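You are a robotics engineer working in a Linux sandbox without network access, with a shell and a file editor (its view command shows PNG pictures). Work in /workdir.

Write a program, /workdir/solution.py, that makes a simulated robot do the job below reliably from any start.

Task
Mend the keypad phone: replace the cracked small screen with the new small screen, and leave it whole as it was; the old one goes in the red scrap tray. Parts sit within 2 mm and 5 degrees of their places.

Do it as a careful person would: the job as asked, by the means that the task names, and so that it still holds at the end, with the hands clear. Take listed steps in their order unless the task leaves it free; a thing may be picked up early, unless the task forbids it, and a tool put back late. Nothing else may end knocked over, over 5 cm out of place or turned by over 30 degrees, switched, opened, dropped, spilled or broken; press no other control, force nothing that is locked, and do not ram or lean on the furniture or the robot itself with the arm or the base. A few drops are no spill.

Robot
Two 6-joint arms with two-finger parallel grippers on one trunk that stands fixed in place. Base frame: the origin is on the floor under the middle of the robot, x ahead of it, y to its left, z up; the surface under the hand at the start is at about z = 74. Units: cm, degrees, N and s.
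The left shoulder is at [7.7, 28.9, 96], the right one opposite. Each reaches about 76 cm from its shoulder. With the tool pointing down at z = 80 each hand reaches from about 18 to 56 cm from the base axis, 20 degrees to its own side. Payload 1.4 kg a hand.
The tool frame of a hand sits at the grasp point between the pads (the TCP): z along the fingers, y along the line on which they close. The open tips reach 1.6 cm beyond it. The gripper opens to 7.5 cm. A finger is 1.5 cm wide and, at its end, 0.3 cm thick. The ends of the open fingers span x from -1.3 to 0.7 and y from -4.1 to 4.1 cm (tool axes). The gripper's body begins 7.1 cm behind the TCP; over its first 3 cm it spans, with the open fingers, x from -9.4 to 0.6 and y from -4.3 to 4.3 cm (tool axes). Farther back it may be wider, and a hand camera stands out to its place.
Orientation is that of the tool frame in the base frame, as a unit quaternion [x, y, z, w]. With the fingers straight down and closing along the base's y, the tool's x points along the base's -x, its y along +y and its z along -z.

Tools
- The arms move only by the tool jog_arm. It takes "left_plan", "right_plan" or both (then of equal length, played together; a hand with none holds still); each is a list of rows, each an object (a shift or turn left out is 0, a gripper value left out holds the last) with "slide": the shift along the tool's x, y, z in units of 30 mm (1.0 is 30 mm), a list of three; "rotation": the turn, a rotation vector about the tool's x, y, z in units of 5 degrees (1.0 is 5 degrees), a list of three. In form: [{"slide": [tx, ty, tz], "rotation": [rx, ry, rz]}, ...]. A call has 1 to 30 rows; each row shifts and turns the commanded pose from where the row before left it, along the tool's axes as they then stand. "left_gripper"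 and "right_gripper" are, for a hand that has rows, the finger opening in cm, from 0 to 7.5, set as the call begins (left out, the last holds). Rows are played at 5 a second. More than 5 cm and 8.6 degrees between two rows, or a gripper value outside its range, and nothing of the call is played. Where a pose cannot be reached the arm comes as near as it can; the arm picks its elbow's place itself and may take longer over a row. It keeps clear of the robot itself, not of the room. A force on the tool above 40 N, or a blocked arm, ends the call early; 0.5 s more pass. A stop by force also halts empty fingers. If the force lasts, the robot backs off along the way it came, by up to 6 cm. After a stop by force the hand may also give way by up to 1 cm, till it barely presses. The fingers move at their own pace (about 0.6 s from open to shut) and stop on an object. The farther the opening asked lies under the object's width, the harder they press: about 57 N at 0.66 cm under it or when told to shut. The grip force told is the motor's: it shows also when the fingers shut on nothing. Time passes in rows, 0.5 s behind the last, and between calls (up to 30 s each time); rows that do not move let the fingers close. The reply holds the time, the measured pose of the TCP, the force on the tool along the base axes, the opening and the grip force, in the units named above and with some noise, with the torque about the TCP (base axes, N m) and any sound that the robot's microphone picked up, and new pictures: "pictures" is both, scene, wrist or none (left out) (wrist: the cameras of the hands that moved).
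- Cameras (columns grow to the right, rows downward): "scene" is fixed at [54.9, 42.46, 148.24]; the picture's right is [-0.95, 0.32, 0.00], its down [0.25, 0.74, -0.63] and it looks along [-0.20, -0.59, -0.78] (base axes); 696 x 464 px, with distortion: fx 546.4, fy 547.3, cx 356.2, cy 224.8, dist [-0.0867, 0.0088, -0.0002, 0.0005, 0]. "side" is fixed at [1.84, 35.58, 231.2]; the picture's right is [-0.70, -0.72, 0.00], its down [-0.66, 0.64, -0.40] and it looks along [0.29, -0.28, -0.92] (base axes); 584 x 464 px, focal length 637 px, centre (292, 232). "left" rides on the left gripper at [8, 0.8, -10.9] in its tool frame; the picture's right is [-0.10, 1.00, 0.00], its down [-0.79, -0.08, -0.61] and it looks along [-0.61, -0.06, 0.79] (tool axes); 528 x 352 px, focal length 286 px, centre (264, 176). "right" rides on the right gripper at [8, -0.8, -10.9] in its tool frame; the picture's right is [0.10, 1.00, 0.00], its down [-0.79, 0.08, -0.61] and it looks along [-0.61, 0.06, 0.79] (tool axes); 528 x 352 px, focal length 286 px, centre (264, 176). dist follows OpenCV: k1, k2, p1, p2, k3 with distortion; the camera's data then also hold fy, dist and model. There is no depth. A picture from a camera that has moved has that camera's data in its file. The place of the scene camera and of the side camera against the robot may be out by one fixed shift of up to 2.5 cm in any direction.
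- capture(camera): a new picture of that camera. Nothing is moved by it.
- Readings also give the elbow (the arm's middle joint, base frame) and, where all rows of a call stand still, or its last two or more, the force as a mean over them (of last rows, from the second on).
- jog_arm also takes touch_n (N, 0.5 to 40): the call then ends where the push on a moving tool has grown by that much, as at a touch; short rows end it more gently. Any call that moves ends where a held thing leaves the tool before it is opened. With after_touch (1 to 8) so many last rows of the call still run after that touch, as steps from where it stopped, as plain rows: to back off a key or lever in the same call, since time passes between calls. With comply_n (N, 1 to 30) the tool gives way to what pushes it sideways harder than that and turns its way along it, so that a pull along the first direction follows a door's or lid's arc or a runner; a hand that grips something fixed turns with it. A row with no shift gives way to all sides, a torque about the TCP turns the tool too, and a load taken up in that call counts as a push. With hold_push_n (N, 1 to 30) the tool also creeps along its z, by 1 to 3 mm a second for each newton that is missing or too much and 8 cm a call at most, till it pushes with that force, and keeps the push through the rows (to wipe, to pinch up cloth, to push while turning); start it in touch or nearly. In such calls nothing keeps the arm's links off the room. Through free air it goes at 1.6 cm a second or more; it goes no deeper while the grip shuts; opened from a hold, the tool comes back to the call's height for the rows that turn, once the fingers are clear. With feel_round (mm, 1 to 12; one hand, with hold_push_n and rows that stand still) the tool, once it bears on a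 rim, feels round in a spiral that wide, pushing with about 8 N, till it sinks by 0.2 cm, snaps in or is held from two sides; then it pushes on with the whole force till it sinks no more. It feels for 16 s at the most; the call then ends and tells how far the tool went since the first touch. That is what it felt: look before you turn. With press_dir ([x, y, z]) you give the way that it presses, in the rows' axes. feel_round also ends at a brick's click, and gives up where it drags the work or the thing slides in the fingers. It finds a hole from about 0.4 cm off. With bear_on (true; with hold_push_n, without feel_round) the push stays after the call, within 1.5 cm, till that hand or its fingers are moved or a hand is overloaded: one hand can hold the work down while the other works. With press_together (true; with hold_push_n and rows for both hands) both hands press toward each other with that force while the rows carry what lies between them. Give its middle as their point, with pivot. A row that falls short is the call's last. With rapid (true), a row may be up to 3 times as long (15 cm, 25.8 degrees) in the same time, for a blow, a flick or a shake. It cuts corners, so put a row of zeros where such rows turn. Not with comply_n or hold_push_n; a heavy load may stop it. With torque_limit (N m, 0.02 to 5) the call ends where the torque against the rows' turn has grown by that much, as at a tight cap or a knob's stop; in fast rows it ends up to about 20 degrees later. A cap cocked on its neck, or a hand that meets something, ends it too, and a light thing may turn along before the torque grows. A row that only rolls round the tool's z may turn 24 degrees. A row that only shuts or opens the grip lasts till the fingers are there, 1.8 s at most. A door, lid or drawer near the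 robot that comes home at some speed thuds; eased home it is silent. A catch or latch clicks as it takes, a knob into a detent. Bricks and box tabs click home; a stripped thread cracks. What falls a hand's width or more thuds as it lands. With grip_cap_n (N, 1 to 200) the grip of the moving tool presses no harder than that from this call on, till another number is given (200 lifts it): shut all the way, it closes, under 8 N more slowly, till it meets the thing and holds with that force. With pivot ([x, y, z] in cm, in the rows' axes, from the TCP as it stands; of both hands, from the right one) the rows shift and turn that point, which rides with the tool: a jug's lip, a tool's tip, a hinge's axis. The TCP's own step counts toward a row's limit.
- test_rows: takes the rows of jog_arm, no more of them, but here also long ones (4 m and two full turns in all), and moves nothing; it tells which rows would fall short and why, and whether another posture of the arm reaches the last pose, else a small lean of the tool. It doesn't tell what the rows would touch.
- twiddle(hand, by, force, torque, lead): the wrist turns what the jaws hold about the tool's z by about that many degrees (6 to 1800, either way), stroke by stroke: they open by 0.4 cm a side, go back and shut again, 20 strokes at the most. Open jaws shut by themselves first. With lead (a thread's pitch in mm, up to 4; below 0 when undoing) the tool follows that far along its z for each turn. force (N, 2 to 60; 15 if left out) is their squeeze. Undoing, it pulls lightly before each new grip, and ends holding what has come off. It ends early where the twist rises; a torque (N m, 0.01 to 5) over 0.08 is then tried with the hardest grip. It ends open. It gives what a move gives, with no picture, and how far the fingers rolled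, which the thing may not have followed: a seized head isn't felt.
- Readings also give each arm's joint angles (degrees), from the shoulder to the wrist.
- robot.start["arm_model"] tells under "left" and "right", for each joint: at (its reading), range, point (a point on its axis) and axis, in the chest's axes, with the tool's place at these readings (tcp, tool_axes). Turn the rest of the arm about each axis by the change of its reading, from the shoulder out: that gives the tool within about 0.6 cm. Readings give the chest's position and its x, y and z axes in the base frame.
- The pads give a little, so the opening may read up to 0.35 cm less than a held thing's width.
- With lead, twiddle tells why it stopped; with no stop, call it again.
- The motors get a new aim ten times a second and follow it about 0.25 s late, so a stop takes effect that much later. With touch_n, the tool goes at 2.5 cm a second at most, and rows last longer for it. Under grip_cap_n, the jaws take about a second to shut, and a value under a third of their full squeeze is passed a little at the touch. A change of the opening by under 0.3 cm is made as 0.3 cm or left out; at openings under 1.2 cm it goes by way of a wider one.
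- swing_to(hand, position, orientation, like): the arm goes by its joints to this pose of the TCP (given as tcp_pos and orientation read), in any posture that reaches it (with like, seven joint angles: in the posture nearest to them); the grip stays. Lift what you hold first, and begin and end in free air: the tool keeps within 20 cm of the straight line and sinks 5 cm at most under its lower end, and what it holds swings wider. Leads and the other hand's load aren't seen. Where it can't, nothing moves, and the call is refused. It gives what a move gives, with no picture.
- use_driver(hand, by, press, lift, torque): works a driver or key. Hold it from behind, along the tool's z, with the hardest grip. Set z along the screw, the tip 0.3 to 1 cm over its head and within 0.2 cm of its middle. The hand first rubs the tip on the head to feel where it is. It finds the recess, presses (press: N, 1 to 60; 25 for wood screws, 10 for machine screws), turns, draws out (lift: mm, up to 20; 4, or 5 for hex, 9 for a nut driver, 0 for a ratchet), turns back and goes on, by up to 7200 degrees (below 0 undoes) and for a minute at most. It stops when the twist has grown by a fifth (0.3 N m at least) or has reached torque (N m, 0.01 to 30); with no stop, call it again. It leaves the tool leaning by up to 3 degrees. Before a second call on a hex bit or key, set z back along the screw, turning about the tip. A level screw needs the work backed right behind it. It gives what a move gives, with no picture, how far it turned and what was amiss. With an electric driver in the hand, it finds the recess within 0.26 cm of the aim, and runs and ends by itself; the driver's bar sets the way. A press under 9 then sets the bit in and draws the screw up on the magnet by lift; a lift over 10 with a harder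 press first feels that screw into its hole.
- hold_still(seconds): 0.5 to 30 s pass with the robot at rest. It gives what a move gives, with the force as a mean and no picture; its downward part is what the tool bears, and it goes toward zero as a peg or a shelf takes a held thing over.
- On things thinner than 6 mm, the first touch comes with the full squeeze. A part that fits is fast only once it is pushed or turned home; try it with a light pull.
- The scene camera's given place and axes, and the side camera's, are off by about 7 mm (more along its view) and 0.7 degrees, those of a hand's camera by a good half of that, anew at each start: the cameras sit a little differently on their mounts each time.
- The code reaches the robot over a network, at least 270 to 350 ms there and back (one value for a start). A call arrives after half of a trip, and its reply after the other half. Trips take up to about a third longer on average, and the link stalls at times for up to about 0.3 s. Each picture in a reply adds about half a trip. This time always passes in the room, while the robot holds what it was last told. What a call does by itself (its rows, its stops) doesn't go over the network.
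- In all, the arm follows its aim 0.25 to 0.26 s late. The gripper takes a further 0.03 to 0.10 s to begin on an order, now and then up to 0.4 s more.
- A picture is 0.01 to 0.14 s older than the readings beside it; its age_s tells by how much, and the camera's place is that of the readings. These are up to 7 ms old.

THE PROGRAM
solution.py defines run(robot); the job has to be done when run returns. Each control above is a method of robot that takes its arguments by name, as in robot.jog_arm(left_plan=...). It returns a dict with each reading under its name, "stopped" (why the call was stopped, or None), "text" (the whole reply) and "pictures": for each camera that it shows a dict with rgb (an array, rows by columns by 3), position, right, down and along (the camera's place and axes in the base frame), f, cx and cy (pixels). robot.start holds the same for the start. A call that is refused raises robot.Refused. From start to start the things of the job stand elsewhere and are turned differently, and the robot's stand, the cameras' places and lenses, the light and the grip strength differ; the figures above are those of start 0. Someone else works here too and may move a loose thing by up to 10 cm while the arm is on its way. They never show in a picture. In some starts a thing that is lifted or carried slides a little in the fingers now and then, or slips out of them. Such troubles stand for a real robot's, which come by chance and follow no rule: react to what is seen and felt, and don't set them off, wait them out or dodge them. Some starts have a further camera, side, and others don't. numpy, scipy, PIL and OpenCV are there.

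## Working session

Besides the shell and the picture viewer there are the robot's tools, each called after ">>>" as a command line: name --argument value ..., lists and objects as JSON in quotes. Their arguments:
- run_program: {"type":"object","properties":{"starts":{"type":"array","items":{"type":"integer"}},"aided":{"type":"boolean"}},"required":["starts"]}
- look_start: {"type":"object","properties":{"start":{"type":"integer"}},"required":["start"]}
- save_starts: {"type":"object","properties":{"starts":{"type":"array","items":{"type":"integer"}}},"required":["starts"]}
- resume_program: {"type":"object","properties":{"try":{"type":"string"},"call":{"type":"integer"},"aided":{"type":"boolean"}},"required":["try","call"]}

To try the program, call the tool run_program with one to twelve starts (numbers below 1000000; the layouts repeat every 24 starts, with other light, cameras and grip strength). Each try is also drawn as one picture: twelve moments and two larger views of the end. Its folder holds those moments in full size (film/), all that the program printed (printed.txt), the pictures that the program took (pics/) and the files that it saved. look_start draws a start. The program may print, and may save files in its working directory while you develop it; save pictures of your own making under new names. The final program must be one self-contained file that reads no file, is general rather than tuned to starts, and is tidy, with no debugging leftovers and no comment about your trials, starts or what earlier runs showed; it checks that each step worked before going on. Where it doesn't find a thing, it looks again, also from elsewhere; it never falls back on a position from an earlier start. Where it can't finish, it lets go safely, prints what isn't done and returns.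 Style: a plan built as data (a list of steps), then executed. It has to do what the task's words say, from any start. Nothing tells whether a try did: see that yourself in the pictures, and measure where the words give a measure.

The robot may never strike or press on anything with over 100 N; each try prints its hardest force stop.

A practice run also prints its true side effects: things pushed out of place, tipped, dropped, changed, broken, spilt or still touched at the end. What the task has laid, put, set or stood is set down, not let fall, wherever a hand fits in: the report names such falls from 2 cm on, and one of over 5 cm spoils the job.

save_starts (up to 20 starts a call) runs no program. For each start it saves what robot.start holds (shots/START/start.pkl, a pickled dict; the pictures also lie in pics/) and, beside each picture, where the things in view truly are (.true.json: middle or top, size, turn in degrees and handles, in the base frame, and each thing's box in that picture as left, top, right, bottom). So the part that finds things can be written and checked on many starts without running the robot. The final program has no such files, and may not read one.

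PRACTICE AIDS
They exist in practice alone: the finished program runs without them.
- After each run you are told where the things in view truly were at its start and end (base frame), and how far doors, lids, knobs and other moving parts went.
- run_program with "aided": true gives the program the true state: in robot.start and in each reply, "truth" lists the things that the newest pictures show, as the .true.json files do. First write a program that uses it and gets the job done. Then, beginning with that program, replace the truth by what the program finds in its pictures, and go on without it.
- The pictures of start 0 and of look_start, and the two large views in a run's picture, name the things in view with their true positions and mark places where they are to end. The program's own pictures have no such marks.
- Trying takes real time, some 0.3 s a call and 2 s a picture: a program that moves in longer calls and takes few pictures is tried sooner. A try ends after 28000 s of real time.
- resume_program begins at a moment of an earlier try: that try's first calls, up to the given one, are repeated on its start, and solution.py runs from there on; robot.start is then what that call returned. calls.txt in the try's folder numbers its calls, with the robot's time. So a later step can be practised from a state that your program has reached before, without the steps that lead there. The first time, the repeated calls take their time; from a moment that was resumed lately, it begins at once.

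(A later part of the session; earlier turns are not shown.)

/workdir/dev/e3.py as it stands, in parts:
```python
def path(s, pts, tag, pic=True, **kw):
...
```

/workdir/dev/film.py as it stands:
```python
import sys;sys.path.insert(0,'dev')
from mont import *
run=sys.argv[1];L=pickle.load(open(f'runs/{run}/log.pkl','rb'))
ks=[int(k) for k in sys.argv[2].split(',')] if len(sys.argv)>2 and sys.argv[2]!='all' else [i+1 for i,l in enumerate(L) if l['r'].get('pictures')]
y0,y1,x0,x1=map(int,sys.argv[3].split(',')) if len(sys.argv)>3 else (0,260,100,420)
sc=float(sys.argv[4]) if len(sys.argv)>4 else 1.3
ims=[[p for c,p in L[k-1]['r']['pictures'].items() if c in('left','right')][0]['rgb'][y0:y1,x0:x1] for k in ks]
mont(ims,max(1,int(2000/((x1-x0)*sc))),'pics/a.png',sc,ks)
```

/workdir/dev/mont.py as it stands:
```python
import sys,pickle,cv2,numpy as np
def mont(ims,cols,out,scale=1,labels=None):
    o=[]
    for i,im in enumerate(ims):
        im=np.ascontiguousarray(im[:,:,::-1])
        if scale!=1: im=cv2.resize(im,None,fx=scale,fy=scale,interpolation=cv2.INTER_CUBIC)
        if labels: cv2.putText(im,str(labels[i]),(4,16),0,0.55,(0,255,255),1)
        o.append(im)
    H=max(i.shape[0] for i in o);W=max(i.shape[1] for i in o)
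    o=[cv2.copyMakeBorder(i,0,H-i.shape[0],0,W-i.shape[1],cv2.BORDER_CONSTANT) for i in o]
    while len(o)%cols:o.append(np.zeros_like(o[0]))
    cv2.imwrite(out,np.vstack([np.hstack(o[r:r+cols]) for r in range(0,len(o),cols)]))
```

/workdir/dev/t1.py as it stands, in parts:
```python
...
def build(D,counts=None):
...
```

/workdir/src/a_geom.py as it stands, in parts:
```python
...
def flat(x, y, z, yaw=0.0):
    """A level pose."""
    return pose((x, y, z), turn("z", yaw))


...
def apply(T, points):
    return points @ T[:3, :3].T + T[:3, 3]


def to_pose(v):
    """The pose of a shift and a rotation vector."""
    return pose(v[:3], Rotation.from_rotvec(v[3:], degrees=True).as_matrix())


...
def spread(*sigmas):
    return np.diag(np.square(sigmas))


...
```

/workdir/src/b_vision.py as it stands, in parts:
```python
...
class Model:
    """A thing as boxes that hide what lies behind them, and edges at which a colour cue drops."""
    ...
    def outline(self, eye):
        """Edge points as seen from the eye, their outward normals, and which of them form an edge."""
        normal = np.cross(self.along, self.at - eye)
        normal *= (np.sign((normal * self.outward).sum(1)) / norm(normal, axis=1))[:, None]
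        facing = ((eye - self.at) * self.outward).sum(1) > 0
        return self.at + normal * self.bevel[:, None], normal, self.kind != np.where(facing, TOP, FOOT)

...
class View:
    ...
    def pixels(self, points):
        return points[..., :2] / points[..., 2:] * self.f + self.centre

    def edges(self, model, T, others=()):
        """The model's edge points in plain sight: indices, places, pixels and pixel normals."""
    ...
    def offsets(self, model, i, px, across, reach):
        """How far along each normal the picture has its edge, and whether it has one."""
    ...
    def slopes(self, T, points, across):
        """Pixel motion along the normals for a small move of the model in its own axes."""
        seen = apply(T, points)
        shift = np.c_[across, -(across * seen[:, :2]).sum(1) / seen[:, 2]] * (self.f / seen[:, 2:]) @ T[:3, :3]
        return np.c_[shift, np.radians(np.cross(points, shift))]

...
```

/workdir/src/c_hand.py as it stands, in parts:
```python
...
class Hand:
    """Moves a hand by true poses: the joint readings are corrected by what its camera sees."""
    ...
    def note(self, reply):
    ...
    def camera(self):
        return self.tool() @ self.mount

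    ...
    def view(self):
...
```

```bash
cd /workdir && cat runs/007_start0/printed.txt | cut -c1-260 | head -120; ls runs/007_start0/ runs/007_start0/pics | head -80
```

```text
0.9827586206896551 [ 0.63 -0.44 -0.19 -0.02 -0.02 -0.1 ]
1.0 [-1.39  1.98 -2.8   3.87 -1.97 -1.93]
#3  0.99 tip [-0.57 -0.01  4.62  0.01  0.33  0.05] rd-cmd [-0.21 -0.01 -0.03] F [3.5 2.1 0.2] w 5.98 0.1 []
#4  1.00 tip [-0.41  0.05  4.6   0.05  0.22  0.03] rd-cmd [-0.13  0.05 -0.02] F [-1.8 -1.3  0.1] w 5.98 0.0 []
#5  0.99 tip [-0.47  0.03  2.7  -0.09  0.35  0.09] rd-cmd [-0.04  0.05 -0.15] F [-2.1 -1.9  0.3] w 5.98 0.1 []
#6  0.99 tip [-0.48  0.03  2.71 -0.09  0.36  0.08] rd-cmd [-0.08  0.02 -0.17] F [-1.1  0.5  0.8] w 5.98 0.1 []
#7  1.00 tip [-0.37  0.09  2.82  0.01  0.18  0.12] rd-cmd [ 0.04 -0.   -0.08] F [2.  1.2 0.4] w 5.98 0.1 []
#8  0.98 tip [-0.43 -0.04  2.74 -0.17  0.38  0.11] rd-cmd [-0.01 -0.06 -0.17] F [-0.5 -0.2 -0.6] w 5.98 0.1 []
#9 grip tip [-0.34 -0.01  2.87 -0.07  0.17  0.13] rd-cmd [ 0.07 -0.03 -0.03] F [ 1.6  1.6 -0.5] w 4.69 26.6 [('blue phon', [51.0, -6.0, 77.0], -90.0, 0)]
   #10 ['heard: pop']
   #13 ["stopped in row 7 (right hand): the force on the tool changed by as much as was asked; the commanded pose now lies on the row's line, as far along as the tool got"]
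#13 down tip [-17.06  -7.12   0.4   -0.3    0.28   0.11] rd-cmd [0. 0. 0.] F [2.2 0.  1.4] w 4.69 26.9 [('blue phon', [34.1, -13.7, 74.5], -90.0, 0)]
#14 open tip [-17.05  -7.12   0.4   -0.3    0.28   0.11] rd-cmd [0.01 0.   0.  ] F [-0.4 -0.8 -0.8] w 5.98 0.0 [('blue phon', [34.1, -13.7, 74.5], -90.0, 0)]
#15 up tip [-17.01  -7.12   2.29   0.18   0.16   0.07] rd-cmd [-0.01 -0.13 -0.02] F [ 0.5  0.7 -1.3] w 5.98 0.1 [('blue phon', [34.1, -13.7, 74.5], -90.0, 0)]
#17 A 0.99 tip [-0.95 -0.03  6.02  0.52 -0.35 -0.01] rd-cmd [ 0.03 -0.09  0.04] F [-2.5  0.3 -0.1] w 7.49 0.0 [('blue phon', [34.1, -13.7, 74.5], -90.0, 0)]
#18 A 0.99 tip [-3.78  0.06  5.78  0.27 14.22 -0.11] rd-cmd [-0.02  0.07  0.17] F [-3.6 -1.6 -0.4] w 7.49 0.0 [('blue phon', [34.1, -13.7, 74.5], -90.0, 0)]
#19 A 1.00 tip [-1.82  0.74  5.98 -3.05  9.47 34.17] rd-cmd [0.01 0.01 0.05] F [-2.9 -2.2  0.3] w 7.49 0.0 [('blue phon', [34.1, -13.7, 74.5], -90.0, 0)]
#20 A 0.99 tip [-1.85  2.34  6.   -6.34  8.19 69.65] rd-cmd [ 0.03 -0.06  0.01] F [-1.9 -1.7  0.2] w 7.49 0.2 [('blue phon', [34.1, -13.7, 74.5], -90.0, 0)]
#21 A 0.92 tip [ -2.37  -0.43   6.01   0.41   0.4  -34.19] rd-cmd [-0.02  0.1   0.07] F [-1.2 -1.6 -0.5] w 7.49 0.1 [('blue phon', [34.1, -13.7, 74.5], -90.0, 0)]
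#22 A 0.89 tip [ -2.95  -1.94   6.15   0.09  -0.12 -59.53] rd-cmd [-0.09 -0.02  0.07] F [-2.1 -1.6 -0.5] w 7.49 0.1 [('blue phon', [34.1, -13.7, 74.5], -90.0, 0)]
#23 A 0.99 tip [ 2.86  0.05  5.55  0.11 -0.08 -0.4 ] rd-cmd [-0.08  0.08  0.08] F [-2.3 -1.9 -0.8] w 7.49 0.1 [('blue phon', [34.1, -13.7, 74.5], -90.0, 0)]
#24  0.99 tip [-1.05 -0.24  4.28 -0.3   0.4   0.01] rd-cmd [-0.05 -0.02  0.14] F [ 2.7  2.  -1.3] w 5.49 0.0 [('steel car', [51.0, -6.0, 76.9], -90.0, 0), ('keypad', [48.4, -6.0, 77.4], -90.0, 0), ('cracked s', [53.6, -6.0, 76.8], -90.0, 0)]
#25  1.00 tip [-0.72  0.02  4.34  0.15 -0.18  0.07] rd-cmd [-0.02  0.03  0.07] F [ 2.8  1.5 -1.4] w 5.49 0.0 [('steel car', [51.0, -6.0, 76.9], -90.0, 0), ('keypad', [48.4, -6.0, 77.4], -90.0, 0), ('cracked s', [53.6, -6.0, 76.8], -90.0, 0)]
#26  1.00 tip [-0.79 -0.    4.24  0.   -0.04  0.14] rd-cmd [-0.    0.03  0.04] F [1.1 0.9 0. ] w 5.49 0.0 [('steel car', [51.0, -6.0, 76.9], -90.0, 0), ('keypad', [48.4, -6.0, 77.4], -90.0, 0), ('cracked s', [53.6, -6.0, 76.8], -90.0, 0)]
#27  0.98 tip [-0.88 -0.04  3.09  0.22 -0.29  0.01] rd-cmd [-0.15  0.03  0.14] F [-0.4  0.   1.4] w 5.49 0.1 [('steel car', [51.0, -6.0, 76.9], -90.0, 0), ('keypad', [48.4, -6.0, 77.4], -90.0, 0), ('cracked s', [53.6, -6.0, 76.8], -90.0, 0)]
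#28  0.99 tip [-0.91 -0.05  2.79  0.12 -0.16  0.  ] rd-cmd [-0.19 -0.04 -0.  ] F [-0.3 -0.2  0. ] w 5.49 0.0 [('steel car', [51.0, -6.0, 76.9], -90.0, 0), ('keypad', [48.4, -6.0, 77.4], -90.0, 0), ('cracked s', [53.6, -6.0, 76.8], -90.0, 0)]
#29  1.00 tip [-0.79  0.02  2.85  0.23 -0.28  0.11] rd-cmd [-0.12 -0.09 -0.01] F [-1.3 -1.  -0.1] w 5.49 0.1 [('steel car', [51.0, -6.0, 76.9], -90.0, 0), ('keypad', [48.4, -6.0, 77.4], -90.0, 0), ('cracked s', [53.6, -6.0, 76.8], -90.0, 0)]
#30 grip tip [-0.71 -0.03  2.93 -0.12 -0.35  0.04] rd-cmd [-0.11 -0.05  0.03] F [-0.8 -0.4  1.2] w 3.99 27.5 [('steel car', [51.0, -6.0, 76.9], -90.0, 0), ('keypad', [48.4, -6.0, 77.4], -90.0, 0), ('cracked s', [53.6, -6.0, 76.8], -90.0, 0)]
#31 lift tip [-0.72  0.01  2.98 -0.12 -0.35  0.04] rd-cmd [ 0.07  0.02 -0.11] F [2.1 0.7 0.1] w 3.99 28.3 [('steel car', [51.0, -6.0, 76.9], -90.0, 0), ('keypad', [48.4, -6.0, 77.4], -90.0, 0), ('cracked s', [53.6, -6.0, 76.8], -90.0, 0)]
#32 lift tip [-0.8  -0.02  3.24 -0.12 -0.24  0.04] rd-cmd [-0.02 -0.02 -0.15] F [ 0.9  0.7 -1.1] w 3.99 28.1 [('steel car', [50.9, -6.1, 77.1], -90.0, 0), ('keypad', [48.3, -6.1, 77.6], -90.0, 0), ('cracked s', [53.6, -6.0, 76.8], -90.0, 0)]
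#33 lift tip [-0.81  0.01  3.66 -0.12 -0.24  0.04] rd-cmd [-0.03  0.01 -0.14] F [ 1.1  1.  -0.5] w 3.99 27.3 [('steel car', [50.9, -6.0, 77.5], -90.0, 0), ('keypad', [48.3, -6.0, 78.0], -90.0, 0), ('cracked s', [53.6, -6.0, 76.8], -90.0, 0)]
#34 lift tip [-0.84 -0.02  4.3  -0.12 -0.12  0.04] rd-cmd [-0.05 -0.02 -0.2 ] F [ 0.6 -0.1 -1.1] w 3.99 27.7 [('steel car', [50.9, -6.0, 78.1], -90.0, 0), ('keypad', [48.3, -6.0, 78.7], -90.0, 0), ('cracked s', [53.6, -6.0, 76.8], -90.0, 0)]
   #36 ["stopped in row 6 (right hand): the force on the tool changed by as much as was asked; the commanded pose now lies on the row's line, as far along as the tool got"]
#36 down tip [-16.94   0.03   0.54  -0.04  -0.22  -0.  ] rd-cmd [0. 0. 0.] F [0.2 0.  2.4] w 3.99 28.0 [('steel car', [34.6, -6.5, 74.4], -90.0, 0), ('keypad', [31.9, -6.5, 74.9], -90.0, 0), ('cracked s', [53.6, -6.0, 76.8], -90.0, 0)]
#37 open tip [-16.95   0.05   0.55  -0.05  -0.22  -0.  ] rd-cmd [-0.01  0.02  0.01] F [-0.2  0.2 -0.2] w 5.39 0.1 [('steel car', [34.6, -6.5, 74.4], -90.0, 0), ('keypad', [31.9, -6.5, 74.9], -90.0, 0), ('cracked s', [53.6, -6.0, 76.8], -90.0, 0)]
#38 up tip [-16.89   0.04   2.26   0.11   0.14  -0.1 ] rd-cmd [ 0.12  0.04 -0.12] F [-0.2 -0.4 -1.5] w 5.39 0.1 [('steel car', [34.6, -6.5, 74.4], -90.0, 0), ('keypad', [31.9, -6.5, 74.9], -90.0, 0), ('cracked s', [53.6, -6.0, 76.8], -90.0, 0)]
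#40 B 0.99 tip [-1.07  0.1   5.77  0.08 -0.05 -0.16] rd-cmd [ 0.02 -0.09 -0.18] F [-2.5 -1.7  0. ] w 7.49 0.2 [('steel car', [34.6, -6.5, 74.4], -90.0, 0), ('keypad', [31.9, -6.5, 74.9], -90.0, 0), ('cracked s', [53.6, -6.0, 76.8], -90.0, 0)]
#41 B 1.00 tip [-3.78 -0.14  5.47  0.38 14.43 -0.07] rd-cmd [-0.   -0.19 -0.07] F [-2.8 -1.8  0.1] w 7.49 0.1 [('steel car', [34.6, -6.5, 74.4], -90.0, 0), ('keypad', [31.9, -6.5, 74.9], -90.0, 0), ('cracked s', [53.6, -6.0, 76.8], -90.0, 0)]
#42 B 1.00 tip [-1.92  0.55  5.71 -3.   10.1  34.32] rd-cmd [-0.03 -0.13 -0.19] F [2.4 0.9 0. ] w 7.49 0.0 [('steel car', [34.6, -6.5, 74.4], -90.0, 0), ('keypad', [31.9, -6.5, 74.9], -90.0, 0), ('cracked s', [53.6, -6.0, 76.8], -90.0, 0)]
#43 B 1.00 tip [-1.87  2.4   6.   -5.96  8.61 69.42] rd-cmd [ 0.01  0.06 -0.03] F [ 2.8  2.  -0.1] w 7.49 0.2 [('steel car', [34.6, -6.5, 74.4], -90.0, 0), ('keypad', [31.9, -6.5, 74.9], -90.0, 0), ('cracked s', [53.6, -6.0, 76.8], -90.0, 0)]
#44 B 0.94 tip [ -2.39  -0.42   5.75   0.25   0.81 -33.92] rd-cmd [-0.03  0.04 -0.24] F [-0.6 -0.5 -0.8] w 7.49 0.0 [('steel car', [34.6, -6.5, 74.4], -90.0, 0), ('keypad', [31.9, -6.5, 74.9], -90.0, 0), ('cracked s', [53.6, -6.0, 76.8], -90.0, 0)]
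#45 B 0.82 tip [ -2.94  -1.9    5.9    0.08   0.09 -59.65] rd-cmd [-0.04  0.01 -0.13] F [0.5 1.1 0.9] w 7.49 0.1 [('steel car', [34.6, -6.5, 74.4], -90.0, 0), ('keypad', [31.9, -6.5, 74.9], -90.0, 0), ('cracked s', [53.6, -6.0, 76.8], -90.0, 0)]
#46 B 0.97 tip [ 2.97  0.03  5.52 -0.02 -0.01 -0.52] rd-cmd [0.03 0.05 0.01] F [-3.1 -1.2  0.1] w 7.49 0.1 [('steel car', [34.6, -6.5, 74.4], -90.0, 0), ('keypad', [31.9, -6.5, 74.9], -90.0, 0), ('cracked s', [53.6, -6.0, 76.8], -90.0, 0)]
runs/007_start0/:
calls.txt
film
film.png
log.pkl
pics
printed.txt
solution.py

runs/007_start0/pics:
000_left.json
000_left.png
000_right.json
000_right.png
000_scene.json
000_scene.png
000_side.json
000_side.png
002_right.json
002_right.png
004_right.json
004_right.png
005_right.json
005_right.png
006_right.json
006_right.png
008_right.json
008_right.png
009_right.json
009_right.png
010_right.json
010_right.png
011_right.json
011_right.png
015_right.json
015_right.png
017_right.json
017_right.png
018_right.json
018_right.png
019_right.json
019_right.png
021_right.json
021_right.png
022_right.json
022_right.png
023_right.json
023_right.png
025_right.json
025_right.png
026_right.json
026_right.png
027_right.json
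027_right.png
029_right.json
029_right.png
030_right.json
030_right.png
032_right.json
032_right.png
033_right.json
033_right.png
034_right.json
034_right.png
035_right.json
035_right.png
037_right.json
037_right.png
038_right.json
038_right.png
039_right.json
039_right.png
041_right.json
041_right.png
042_right.json
042_right.png
043_right.json
043_right.png
044_right.json
044_right.png
```

```bash
cd /workdir && python dev/film.py 007_start0 17,18,19,20,21,23,40,41,42,43,44,46 60,300,120,420 1.65 && cp pics/a.png pics/b.png && python dev/film.py 007_start0 40,41,42,43 90,270,170,370 4.5
```

```text
(no output)
```

View /workdir/pics/b.png

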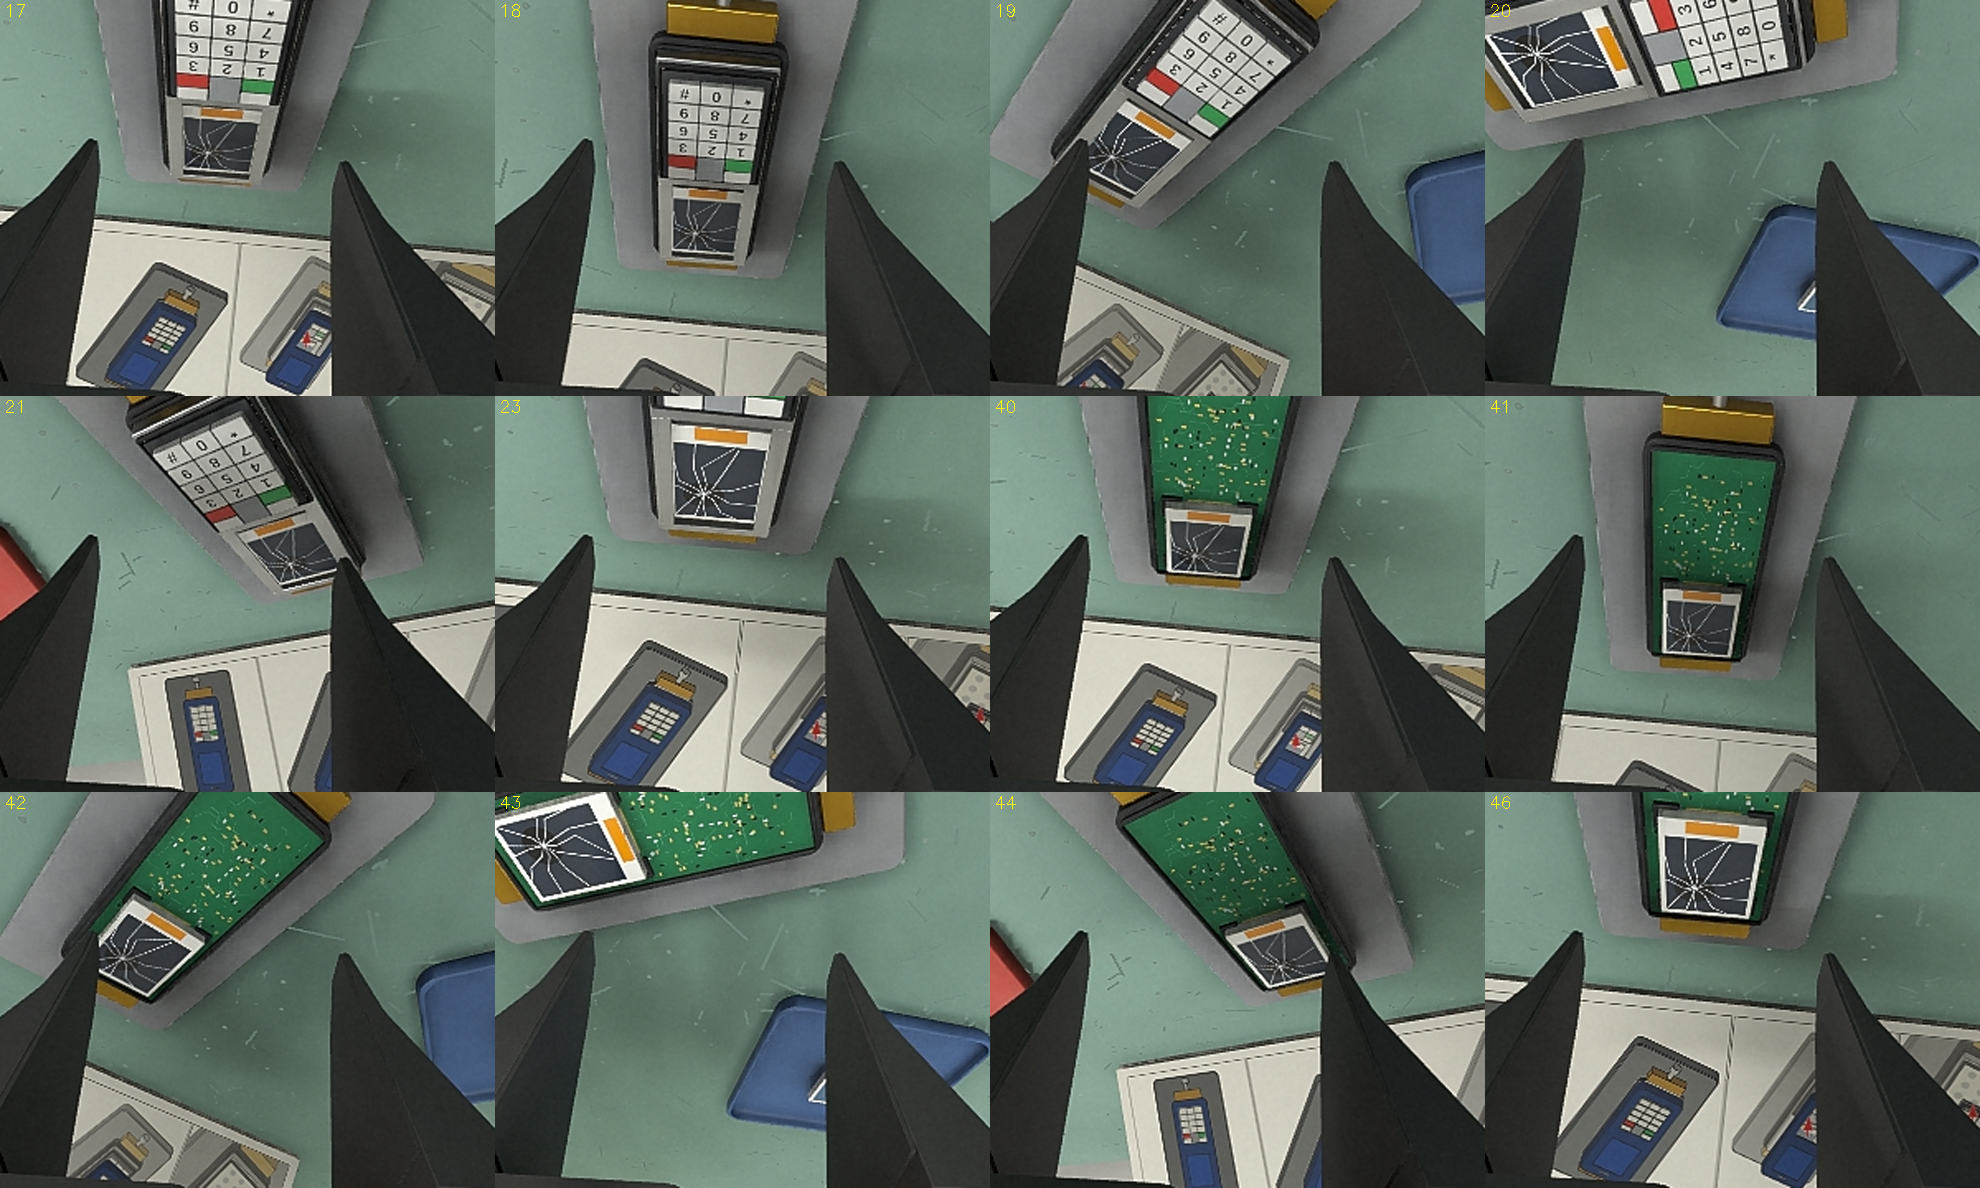

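View /workdir/pics/a.png

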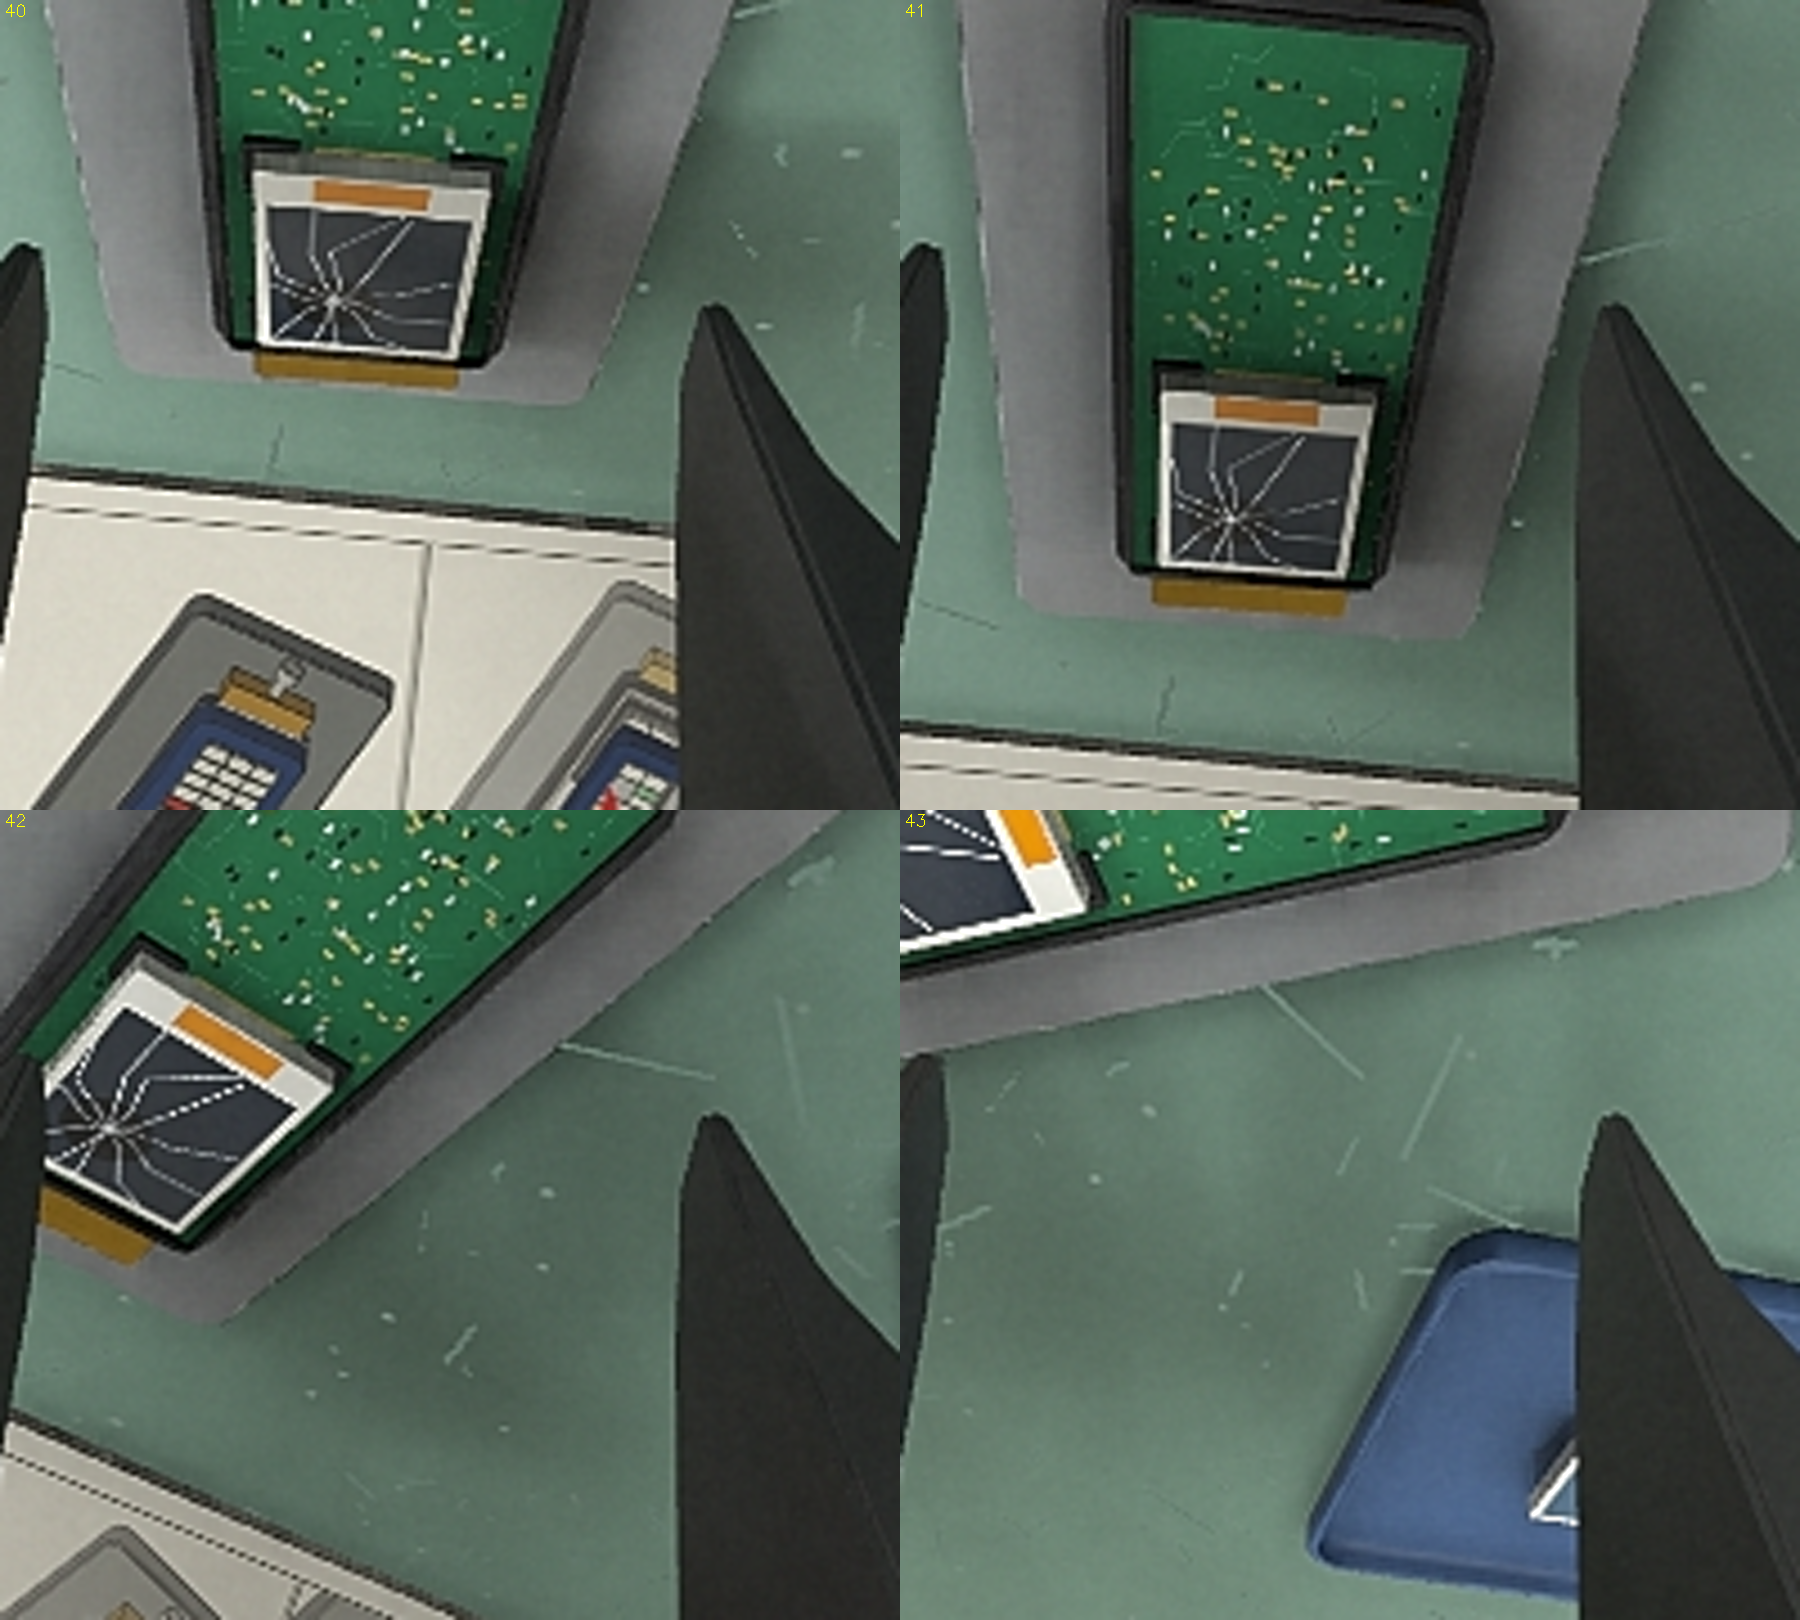

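```bash
cd /workdir && cat dev/vis0.py | head -150; cat dev/ba.py; cat dev/t2.py
```

```text
import cv2
import numpy as np
from scipy.ndimage import gaussian_filter1d
from scipy.spatial.transform import Rotation as Rot
from kin import *
inv=np.linalg.inv
def move(T,P): return P@T[:3,:3].T+T[:3,3]
def exp6(v): return pose(v[:3],Rot.from_rotvec(v[3:],degrees=True).as_matrix())
def log6(T): return np.r_[T[:3,3],Rot.from_matrix(T[:3,:3]).as_rotvec(degrees=True)]
MAT=np.array([115.,145.,125.])
LIGHT=np.array([1,1,1])/3.; DARK=-LIGHT
BLUE=np.array([-.5,-.5,1.]); YELLOW=np.array([.5,.3,-.8]); GREEN=np.array([-.6,1,-.4]); RED=np.array([1,-.5,-.5])

class Model:
    def __init__(s):
        s.boxes=[];s.rows=[];s.names=[]
    def line(s,a,b,out,cue,kind=0,bevel=0,name='',pitch=0.2):
        a,b=np.array(a,float),np.array(b,float);n=max(2,round(np.linalg.norm(b-a)/pitch)) if not hasattr(s,'counts') else s.counts[len(s.names)]
        s.names.append((name,n))
        for u in (np.arange(n)+.5)/n:
            s.rows.append(np.r_[a+u*(b-a),(b-a)/np.linalg.norm(b-a),out,cue,kind,bevel,len(s.boxes)-1,len(s.names)-1])
    def rect(s,x0,x1,y0,y1,z,cue,skip=0.15,kind=0,bevel=0,sides='nflr',name=''):
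        b=bevel;z=z-b*kind
        for k,a,c,o in (('n',(x0+b,y0+skip),(x0+b,y1-skip),(-1,0,0)),('f',(x1-b,y0+skip),(x1-b,y1-skip),(1,0,0)),('r',(x0+skip,y0+b),(x1-skip,y0+b),(0,-1,0)),('l',(x0+skip,y1-b),(x1-skip,y1-b),(0,1,0))):
            if k in sides: s.line((*a,z),(*c,z),o,cue,kind,b,name+k+str(kind))
    def box(s,x0,x1,y0,y1,z0,z1,cue=None,skip=0.15,bevel=0,low=0,sides='nflr',name='',top=True,bottom=True):
        s.boxes.append([[x0,y0,z0],[x1,y1,z1]])
        if cue is not None:
            if top:s.rect(x0,x1,y0,y1,z1,cue,skip,1,bevel,sides,name)
            if bottom:s.rect(x0,x1,y0,y1,z0,cue,skip,-1,low,sides,name)
    def done(s):
        a=np.array(s.rows);s.boxes=np.array(s.boxes,float)
        s.P,s.T,s.N,s.cue=a[:,0:3],a[:,3:6],a[:,6:9],a[:,9:12];s.kind,s.bevel,s.owner,s.lid=a[:,12],a[:,13],a[:,14].astype(int),a[:,15].astype(int)
        return s
    def points(s,eye):
        n=np.cross(s.T,s.P-eye);n/=np.linalg.norm(n,axis=1)[:,None]
        n*=np.sign((n*s.N).sum(1))[:,None]
        facing=((eye-s.P)*s.N).sum(1)>0
        use=(s.kind==0)|(s.kind==2)|((s.kind==1)&~facing)|((s.kind==-1)&facing)
        return s.P+n*s.bevel[:,None],n,use

def hidden(boxes,eye,P,owner=None):
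    d=P-eye;d=np.where(np.abs(d)<1e-9,1e-9,d)
    t=(boxes[None]-eye)/d[:,None,None,:]
    t0,t1=t.min(2).max(2),t.max(2).min(2)
    hit=(t0<t1)&(t0<1-0.12/np.linalg.norm(d,axis=1)[:,None])&(t1>0)
    if owner is not None: hit[np.arange(len(P)),owner]=False
    return hit.any(1)

class View:
    def __init__(s,pic,width=None):
        s.f,s.c=pic['f'],np.array([pic['cx'],pic['cy']])-0.5
        rgb=pic['rgb'].astype(np.float32);s.raw=pic['rgb']
        top=rgb[::3,::3].reshape(-1,3)
        g=(top[:,1]>1.05*top[:,0])&(top[:,1]>1.03*top[:,2])&(top[:,1]>50)
        s.rgb=rgb*(MAT/np.median(top[g],axis=0)).astype(np.float32)
        s.read=pose(pic['position'],Rot.from_matrix(np.array([pic['right'],pic['down'],pic['along']]).T).as_matrix())
        s.mask=np.zeros(rgb.shape[:2],np.uint8)
    def px(s,P): return P[...,:2]/P[...,2:]*s.f+s.c
    def edges(s,m,T,others=()):
        eye=inv(T)[:3,3]
        P,n,use=m.points(eye)
        Pc=move(T,P);use&=Pc[:,2]>3
        u=s.px(Pc);t=s.px(move(T,P+0.01*m.T))-u;t/=np.linalg.norm(t,axis=1)[:,None]
        nn=np.c_[-t[:,1],t[:,0]];nn*=np.sign(((s.px(move(T,P+0.01*n))-u)*nn).sum(1))[:,None]
        h,w=s.mask.shape
        use&=(u>4).all(1)&(u<[w-5,h-5]).all(1)
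        i=np.flatnonzero(use);ok=s.mask[u[i,1].round().astype(int),u[i,0].round().astype(int)]==0
        for k in (-2.5,2.5):
            Q=P[i]+n[i]*(k*Pc[i,2:]/s.f)
            ok&=~hidden(m.boxes,eye,Q,m.owner[i])
            for o,To in others: ok&=~hidden(o.boxes,inv(To)[:3,3],move(inv(To)@T,Q))
        i=i[ok]
        return i,P[i],u[i],nn[i]
    def measure(s,m,i,u,n,reach):
        o=np.arange(-reach-3,reach+3.01,0.5);t=np.c_[n[:,1],-n[:,0]]
        prof=0
        for k in (-1,0,1):
            q=(u[:,None]+o[None,:,None]*n[:,None]+k*t[:,None]).astype(np.float32)
            prof=prof+cv2.remap(s.rgb,q,None,cv2.INTER_LINEAR,borderMode=cv2.BORDER_REPLICATE)/3
        prof=np.einsum('nmc,nc->nm',prof,m.cue[i])
        g=-2*gaussian_filter1d(prof,1.4,axis=1,order=1)
        ridge=m.kind[i]==2
        g[ridge]=-4*gaussian_filter1d(prof[ridge],1.8,axis=1,order=2)
        a,b,c=g[:,5:-7],g[:,6:-6],g[:,7:-5];o=o[6:-6]
        sc=np.where((b>=a)&(b>c)&(b>1.5),b,0)*np.exp(-0.5*(o/(0.7*reach))**2)
        j=sc.argmax(1);r=np.arange(len(j));a,b,c=a[r,j],b[r,j],c[r,j]
        return o[j]+0.25*(a-c)/np.minimum(a-2*b+c,-1e-6),sc[r,j]>0,b
    def jac(s,T,P,n):
        Pc=move(T,P)
        g=np.c_[n,-(n*Pc[:,:2]).sum(1)/Pc[:,2]]*(s.f/Pc[:,2:])@T[:3,:3]
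        return np.c_[g,np.cross(P,g)*np.pi/180]
    def fit(s,m,T,sig,others=(),reaches=(8,5,3,2,2)):
        T0=T.copy();L=np.diag(1/np.array(sig,float)**2)
        for reach in reaches:
            i,P,u,n=s.edges(m,T,others)
            d,ok,st=s.measure(m,i,u,n,reach)
            goal=((u*n).sum(1)+d)
            for k in range(6):
                r=goal-(s.px(move(T,P))*n).sum(1);J=s.jac(T,P,n)
                c=max(0.5,reach*0.6*0.7**k)
                w=ok/(1+(r/c)**2)**2/1.0**2
                H=(J.T*w)@J+L
                T=T@exp6(np.linalg.solve(H,(J.T*w)@r-L@log6(inv(T0)@T)))
        r=goal-(s.px(move(T,P))*n).sum(1)
        s.last=dict(i=i,P=P,n=n,goal=goal,ok=ok,r=r,u=u,d=d,st=st)
        return T,H,(ok&(np.abs(r)<0.8)).mean()
    def search(s,m,T,shift=40,turns=(-8,-4,0,4,8),scales=(0.93,1,1.07),others=()):
        sm=cv2.GaussianBlur(s.rgb,(0,0),1.8)
        G=np.stack([cv2.Sobel(sm,-1,1,0),cv2.Sobel(sm,-1,0,1)],-1)/8*(s.mask==0)[...,None,None]
        G=np.pad(G,((shift,shift),(shift,shift),(0,0),(0,0)))
        best=(-1,None)
        for a in turns:
            for z in scales:
                Ta=T@pose(R=rz(a));Ta[:3,3]*=z
                i,P,u,n=s.edges(m,Ta,others)
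                k=np.flatnonzero(m.kind[i]!=2)[::3]
                if len(k)<8: continue
                sc=0
                for (x,y),nn,cue in zip(u[k].round().astype(int),n[k],m.cue[i[k]]):
                    sc=sc+np.clip(-G[y:y+2*shift+1:2,x:x+2*shift+1:2].reshape(shift+1,shift+1,6)@np.outer(cue,nn).ravel()/4,0,1)
                y,x=np.unravel_index(sc.argmax(),sc.shape)
                if sc.max()/len(k)>best[0]:
                    v0=np.r_[(u.mean(0)-s.c)/s.f,1];v1=v0+np.r_[2*x-shift,2*y-shift,0]/s.f
                    best=(sc.max()/len(k),pose(R=Rot.align_vectors([v1],[v0])[0].as_matrix())@Ta)
        return best
    def draw(s,lasts,k=3):
        im=cv2.resize(np.clip(s.rgb,0,255).astype(np.uint8),None,fx=k,fy=k,interpolation=cv2.INTER_CUBIC)
        for l in lasts:
            for u,n,d,ok,r in zip(l['u'],l['n'],l['d'],l['ok'],l['r']):
                p=((u+n*(d-r))+.5)*k-.5
                cv2.circle(im,tuple((p*8).astype(int)),8,(255,0,255) if not ok else (0,255,0) if abs(r)<.8 else (255,0,0),-1,cv2.LINE_AA,3)
        return im
from vis0 import *
def bundle(build,D,free,obs,reaches=(6,5,4,3,3,2,2),verbose=True):
    """obs: list of dict(v,T,[others]); free: name->prior sigma"""
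    D=dict(D);D0=dict(D);names=list(free);counts=[n for _,n in build(D).names];K=len(names)
    for reach in reaches:
        m=build(D,counts)
        for o in obs:
            v=o['v'];i,P,u,n=v.edges(m,o['T'],o.get('others',()));d,ok,st=v.measure(m,i,u,n,reach)
            o.update(i=i,n=n,goal=(u*n).sum(1)+d,ok=ok,u=u,d=d,st=st)
        for k in range(4):
            m=build(D,counts);ms=[build({**D,a:D[a]+1e-3},counts) for a in names]
            N=K+6*len(obs);H=np.zeros((N,N));g=np.zeros(N)
            for a,nm in enumerate(names):H[a,a]=1/free[nm]**2;g[a]=(D0[nm]-D[nm])/free[nm]**2
            for j,o in enumerate(obs):
                v,T,i,n=o['v'],o['T'],o['i'],o['n'];eye=inv(T)[:3,3]
                f=lambda mm:(v.px(move(T,mm.points(eye)[0][i]))*n).sum(1)
                b=f(m);r=o['goal']-b;o['r']=r
                J=np.c_[np.array([(f(mm)-b)/1e-3 for mm in ms]).reshape(K,len(b)).T,v.jac(T,m.points(eye)[0][i],n)]
                c=max(0.5,reach*0.6*0.7**k);w=o['ok']/(1+(r/c)**2)**2
                ix=np.r_[np.arange(K),K+6*j+np.arange(6)]
                H[np.ix_(ix,ix)]+=(J.T*w)@J;g[ix]+=(J.T*w)@r
                H[ix[K:],ix[K:]]+=1/np.array(o.get('sig',[1,1,1,3,3,3]))**2
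            x=np.linalg.solve(H,g)
            for a,nm in enumerate(names):D[nm]+=x[a]
            for j,o in enumerate(obs):o['T']=o['T']@exp6(x[K+6*j:K+6*j+6])
    if verbose:
        C=np.sqrt(np.diag(inv(H)))
        print(' '.join('%s=%.3f(%.0f)'%(nm,D[nm],C[a]*1000) for a,nm in enumerate(names)))
        r=np.concatenate([o['r'] for o in obs]);ok=np.concatenate([o['ok'] for o in obs]);lid=m.lid[np.concatenate([o['i'] for o in obs])];st=np.concatenate([o['st'] for o in obs])
        print('; '.join('%s n%d in%.2f m%.2f s%.2f g%.0f'%(nm,(lid==k).sum(),(ok&(abs(r)<.8))[lid==k].mean(),np.median(r[ok&(lid==k)]),1.48*np.median(abs(r[ok&(lid==k)])),np.median(st[ok&(lid==k)])) for k,(nm,_) in enumerate(m.names) if (ok&(lid==k)).sum()>3))
    return D
from t1 import *
from ba import *
L=pickle.load(open('runs/004_start0/log.pkl','rb'));L3=pickle.load(open('runs/003_start0/log.pkl','rb'))
D=pickle.load(open('dev/D1.pkl','rb'))
D.update(pz=1.2,cz=3.55,kz=3.66,jz=2.3,bz=1.8,c0=2.55,cx=5.6,cy=2.4,cb=.15)
m=build(D);W=pose([51,-6,74]);obs=[]
for l in [L[k] for k in (2,3,4,34,35,36,37,38,39,40,41,43)]+[L3[k] for k in (1,2,3,4,7,9,11)]:
    v=View(l['r']['pictures']['right']);fmask(v)
    C=v.read.copy();C[:3,:3]=Rot.from_rotvec([-.7,3.7,1],degrees=True).as_matrix()@C[:3,:3];C[:3,3]+=[-.1,-.4,-.3]
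    best=None
    for sh in (0,1,2,3):
        T=inv(C)@W
        if sh: sc,T=v.search(m,T,shift=8*sh,turns=(-2,0,2),scales=(.97,1,1.03))
        T,H,q=v.fit(m,T,[.5,.5,.5,2,2,2],reaches=(8,8,6,4,3))
        if best is None or q>best[0]:best=(q,T)
    obs.append(dict(v=v,T=best[1]))
free={k:.2 for k in D if k not in ('px','py','p0','cl','f0','k0')}
free.update(cz=.003,cx=.01,cy=.01)
D=bundle(build,D,free,obs,reaches=(5,4,3,3,2,2))
for o in obs:
    C=W@inv(o['T']);v=o['v'];print((o['ok']&(abs(o['r'])<.8)).mean().round(2),C[:3,3]-v.read[:3,3],log6(C@inv(v.read))[3:])
mont([obs[k]['v'].draw([obs[k]],2)[:500,150:900] for k in (2,6,11,7,8,18)],3,'pics/a.png')
pickle.dump(D,open('dev/D2.pkl','wb'))
```

```bash
cd /workdir && cat > dev/off.py <<'EOF'
import sys,pickle
sys.path.insert(0,'dev')
from mont import mont
for f in ('a_geom','b_vision','c_hand'): exec(open(f'src/{f}.py').read())
exec(open('dev/x0.py').read())
def load(run): return pickle.load(open(f'runs/{run}/log.pkl','rb'))
class Fake:
    def __init__(s,start): s.start=start
def hand_at(L,k,side,start):
    """Hand as it was after call k (1-based), with the errors that the following call had"""
    h=Hand(Fake(pickle.load(open(f'shots/{start%24}/start.pkl','rb'))),side)
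    r=L[k-1]['r'];q=np.array(r[side+'_joint angles'])
    h.q=q[[0,1,3,4,5,6]];h.note(r)
    st=L[min(k,len(L)-1)]['st'][side];h.errors,h.mount=st['errors'],st['mount'];h.doubt=spread(*[.3]*6)
    return h
def ortho(v,T,xs,ys,z,k=40,grid=True):
    X,Y=np.meshgrid(np.arange(xs[1],xs[0],-1/k),np.arange(ys[1],ys[0],-1/k),indexing='ij')
    px=v.pixels(apply(T,np.dstack([X,Y,0*X+z]))).astype(np.float32)
    im=np.clip(cv2.remap(v.rgb,px,None,cv2.INTER_CUBIC),0,255).astype(np.uint8)
    if grid:
        for x in np.arange(np.ceil(xs[0]*2)/2,xs[1],.5):
            for y in np.arange(np.ceil(ys[0]*2)/2,ys[1],.5):
                cv2.circle(im,(int(round((ys[1]-y)*k)),int(round((xs[1]-x)*k))),2 if x%1==0 and y%1==0 else 1,(255,255,0) if x==0 or y==0 else (255,0,255),-1)
    return im
def draw(v,lasts,k=3):
    im=cv2.resize(np.clip(v.rgb,0,255).astype(np.uint8),None,fx=k,fy=k,interpolation=cv2.INTER_CUBIC)
    for l in lasts:
        for u,n,d,ok,r in zip(l['u'],l['n'],l['d'],l['ok'],l['r']):
            p=((u+n*(d-r))+.5)*k-.5
            cv2.circle(im,tuple((p*8).astype(int)),8,(255,0,255) if not ok else (0,255,0) if abs(r)<.8 else (255,0,0),-1,cv2.LINE_AA,3)
    return im
def frozen(build,D,counts):
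    it=iter(counts);old=Model.count
    Model.count=lambda s,l:next(it)
    try: return build(D)
    finally: Model.count=old
def counts_of(build,D):
    c=[];old=Model.count
    def f(s,l): c.append(old(s,l));return c[-1]
    Model.count=f
    try: build(D)
    finally: Model.count=old
    return c
def bundle(D,free,obs,reaches=(6,5,4,3,3,2,2),edges=True):
    """obs: dict(v,T,build,[others],[sig])"""
    D=dict(D);D0=dict(D);names=list(free);K=len(names)
    builds=list({o['build'] for o in obs});counts={b:counts_of(b,D) for b in builds}
    for reach in reaches:
        M={b:frozen(b,D,counts[b]) for b in builds}
        for o in obs:
            v,m=o['v'],M[o['build']];i,P,u,n=v.edges(m,o['T'],o.get('others',()));d,ok=v.offsets(m,i,u,n,reach)
            o.update(i=i,n=n,goal=(u*n).sum(1)+d,ok=ok,u=u,d=d)
        for k in range(3):
            M={b:frozen(b,D,counts[b]) for b in builds};MS={b:[frozen(b,{**D,a:D[a]+1e-3},counts[b]) for a in names] for b in builds}
            N=K+6*len(obs);H=np.zeros((N,N));g=np.zeros(N)
            for a,nm in enumerate(names):H[a,a]=1/free[nm]**2;g[a]=(D0[nm]-D[nm])/free[nm]**2
            for j,o in enumerate(obs):
                v,T,i,n=o['v'],o['T'],o['i'],o['n'];eye=inv(T)[:3,3];m=M[o['build']]
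                f=lambda mm:(v.pixels(apply(T,mm.outline(eye)[0][i]))*n).sum(1)
                b=f(m);r=o['goal']-b;o['r']=r
                J=np.c_[np.array([(f(mm)-b)/1e-3 for mm in MS[o['build']]]).reshape(K,len(b)).T,v.slopes(T,m.outline(eye)[0][i],n)]
                c=max(0.5,reach*0.6*0.6**k);w=o['ok']/(1+(r/c)**2)**2
                ix=np.r_[np.arange(K),K+6*j+np.arange(6)]
                H[np.ix_(ix,ix)]+=(J.T*w)@J;g[ix]+=(J.T*w)@r
                H[ix[K:],ix[K:]]+=1/np.array(o.get('sig',[1,1,1,3,3,3]))**2
            x=np.linalg.solve(H,g)
            for a,nm in enumerate(names):D[nm]+=x[a]
            for j,o in enumerate(obs):o['T']=o['T']@to_pose(x[K+6*j:K+6*j+6])
    C=np.sqrt(np.diag(inv(H)))
    print(' '.join('%s=%.3f(%.0f)'%(nm,D[nm],C[a]*1000) for a,nm in enumerate(names)))
    if edges:
      for b in builds:
        m=M[b];O=[o for o in obs if o['build'] is b]
        r,ok,i=[np.concatenate([o[k] for o in O]) for k in ('r','ok','i')];lid=m.edge[i]
        print(b.__name__,'; '.join('%s%s n%d in%.2f m%.2f s%.2f'%(np.round(m.at[m.edge==k].mean(0),1).tolist(),'MTFG'[int(m.kind[m.edge==k][0])],(lid==k).sum(),(ok&(abs(r)<.8))[lid==k].mean(),np.median(r[ok&(lid==k)]),1.48*np.median(abs(r[ok&(lid==k)]))) for k in np.unique(lid) if (ok&(lid==k)).sum()>3))
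    return D
EOF
cat > dev/t6.py <<'EOF'
exec(open('dev/off.py').read())
L=load('007_start0');W=flat(51,-6,74);ims=[]
for k,z in ((18,3.3),(17,3.3),(23,3.3),(20,3.3),(41,2.7),(40,2.7),(46,3.0),(43,2.5),(42,2.5)):
    h=hand_at(L,k,'right',0);v=h.view();ims.append(ortho(v,inv(h.camera())@W,(-7,7),(-3,3),z,k=60))
mont(ims,5,'pics/a.png')
EOF
python dev/t6.py
```

```text
(no output)
```

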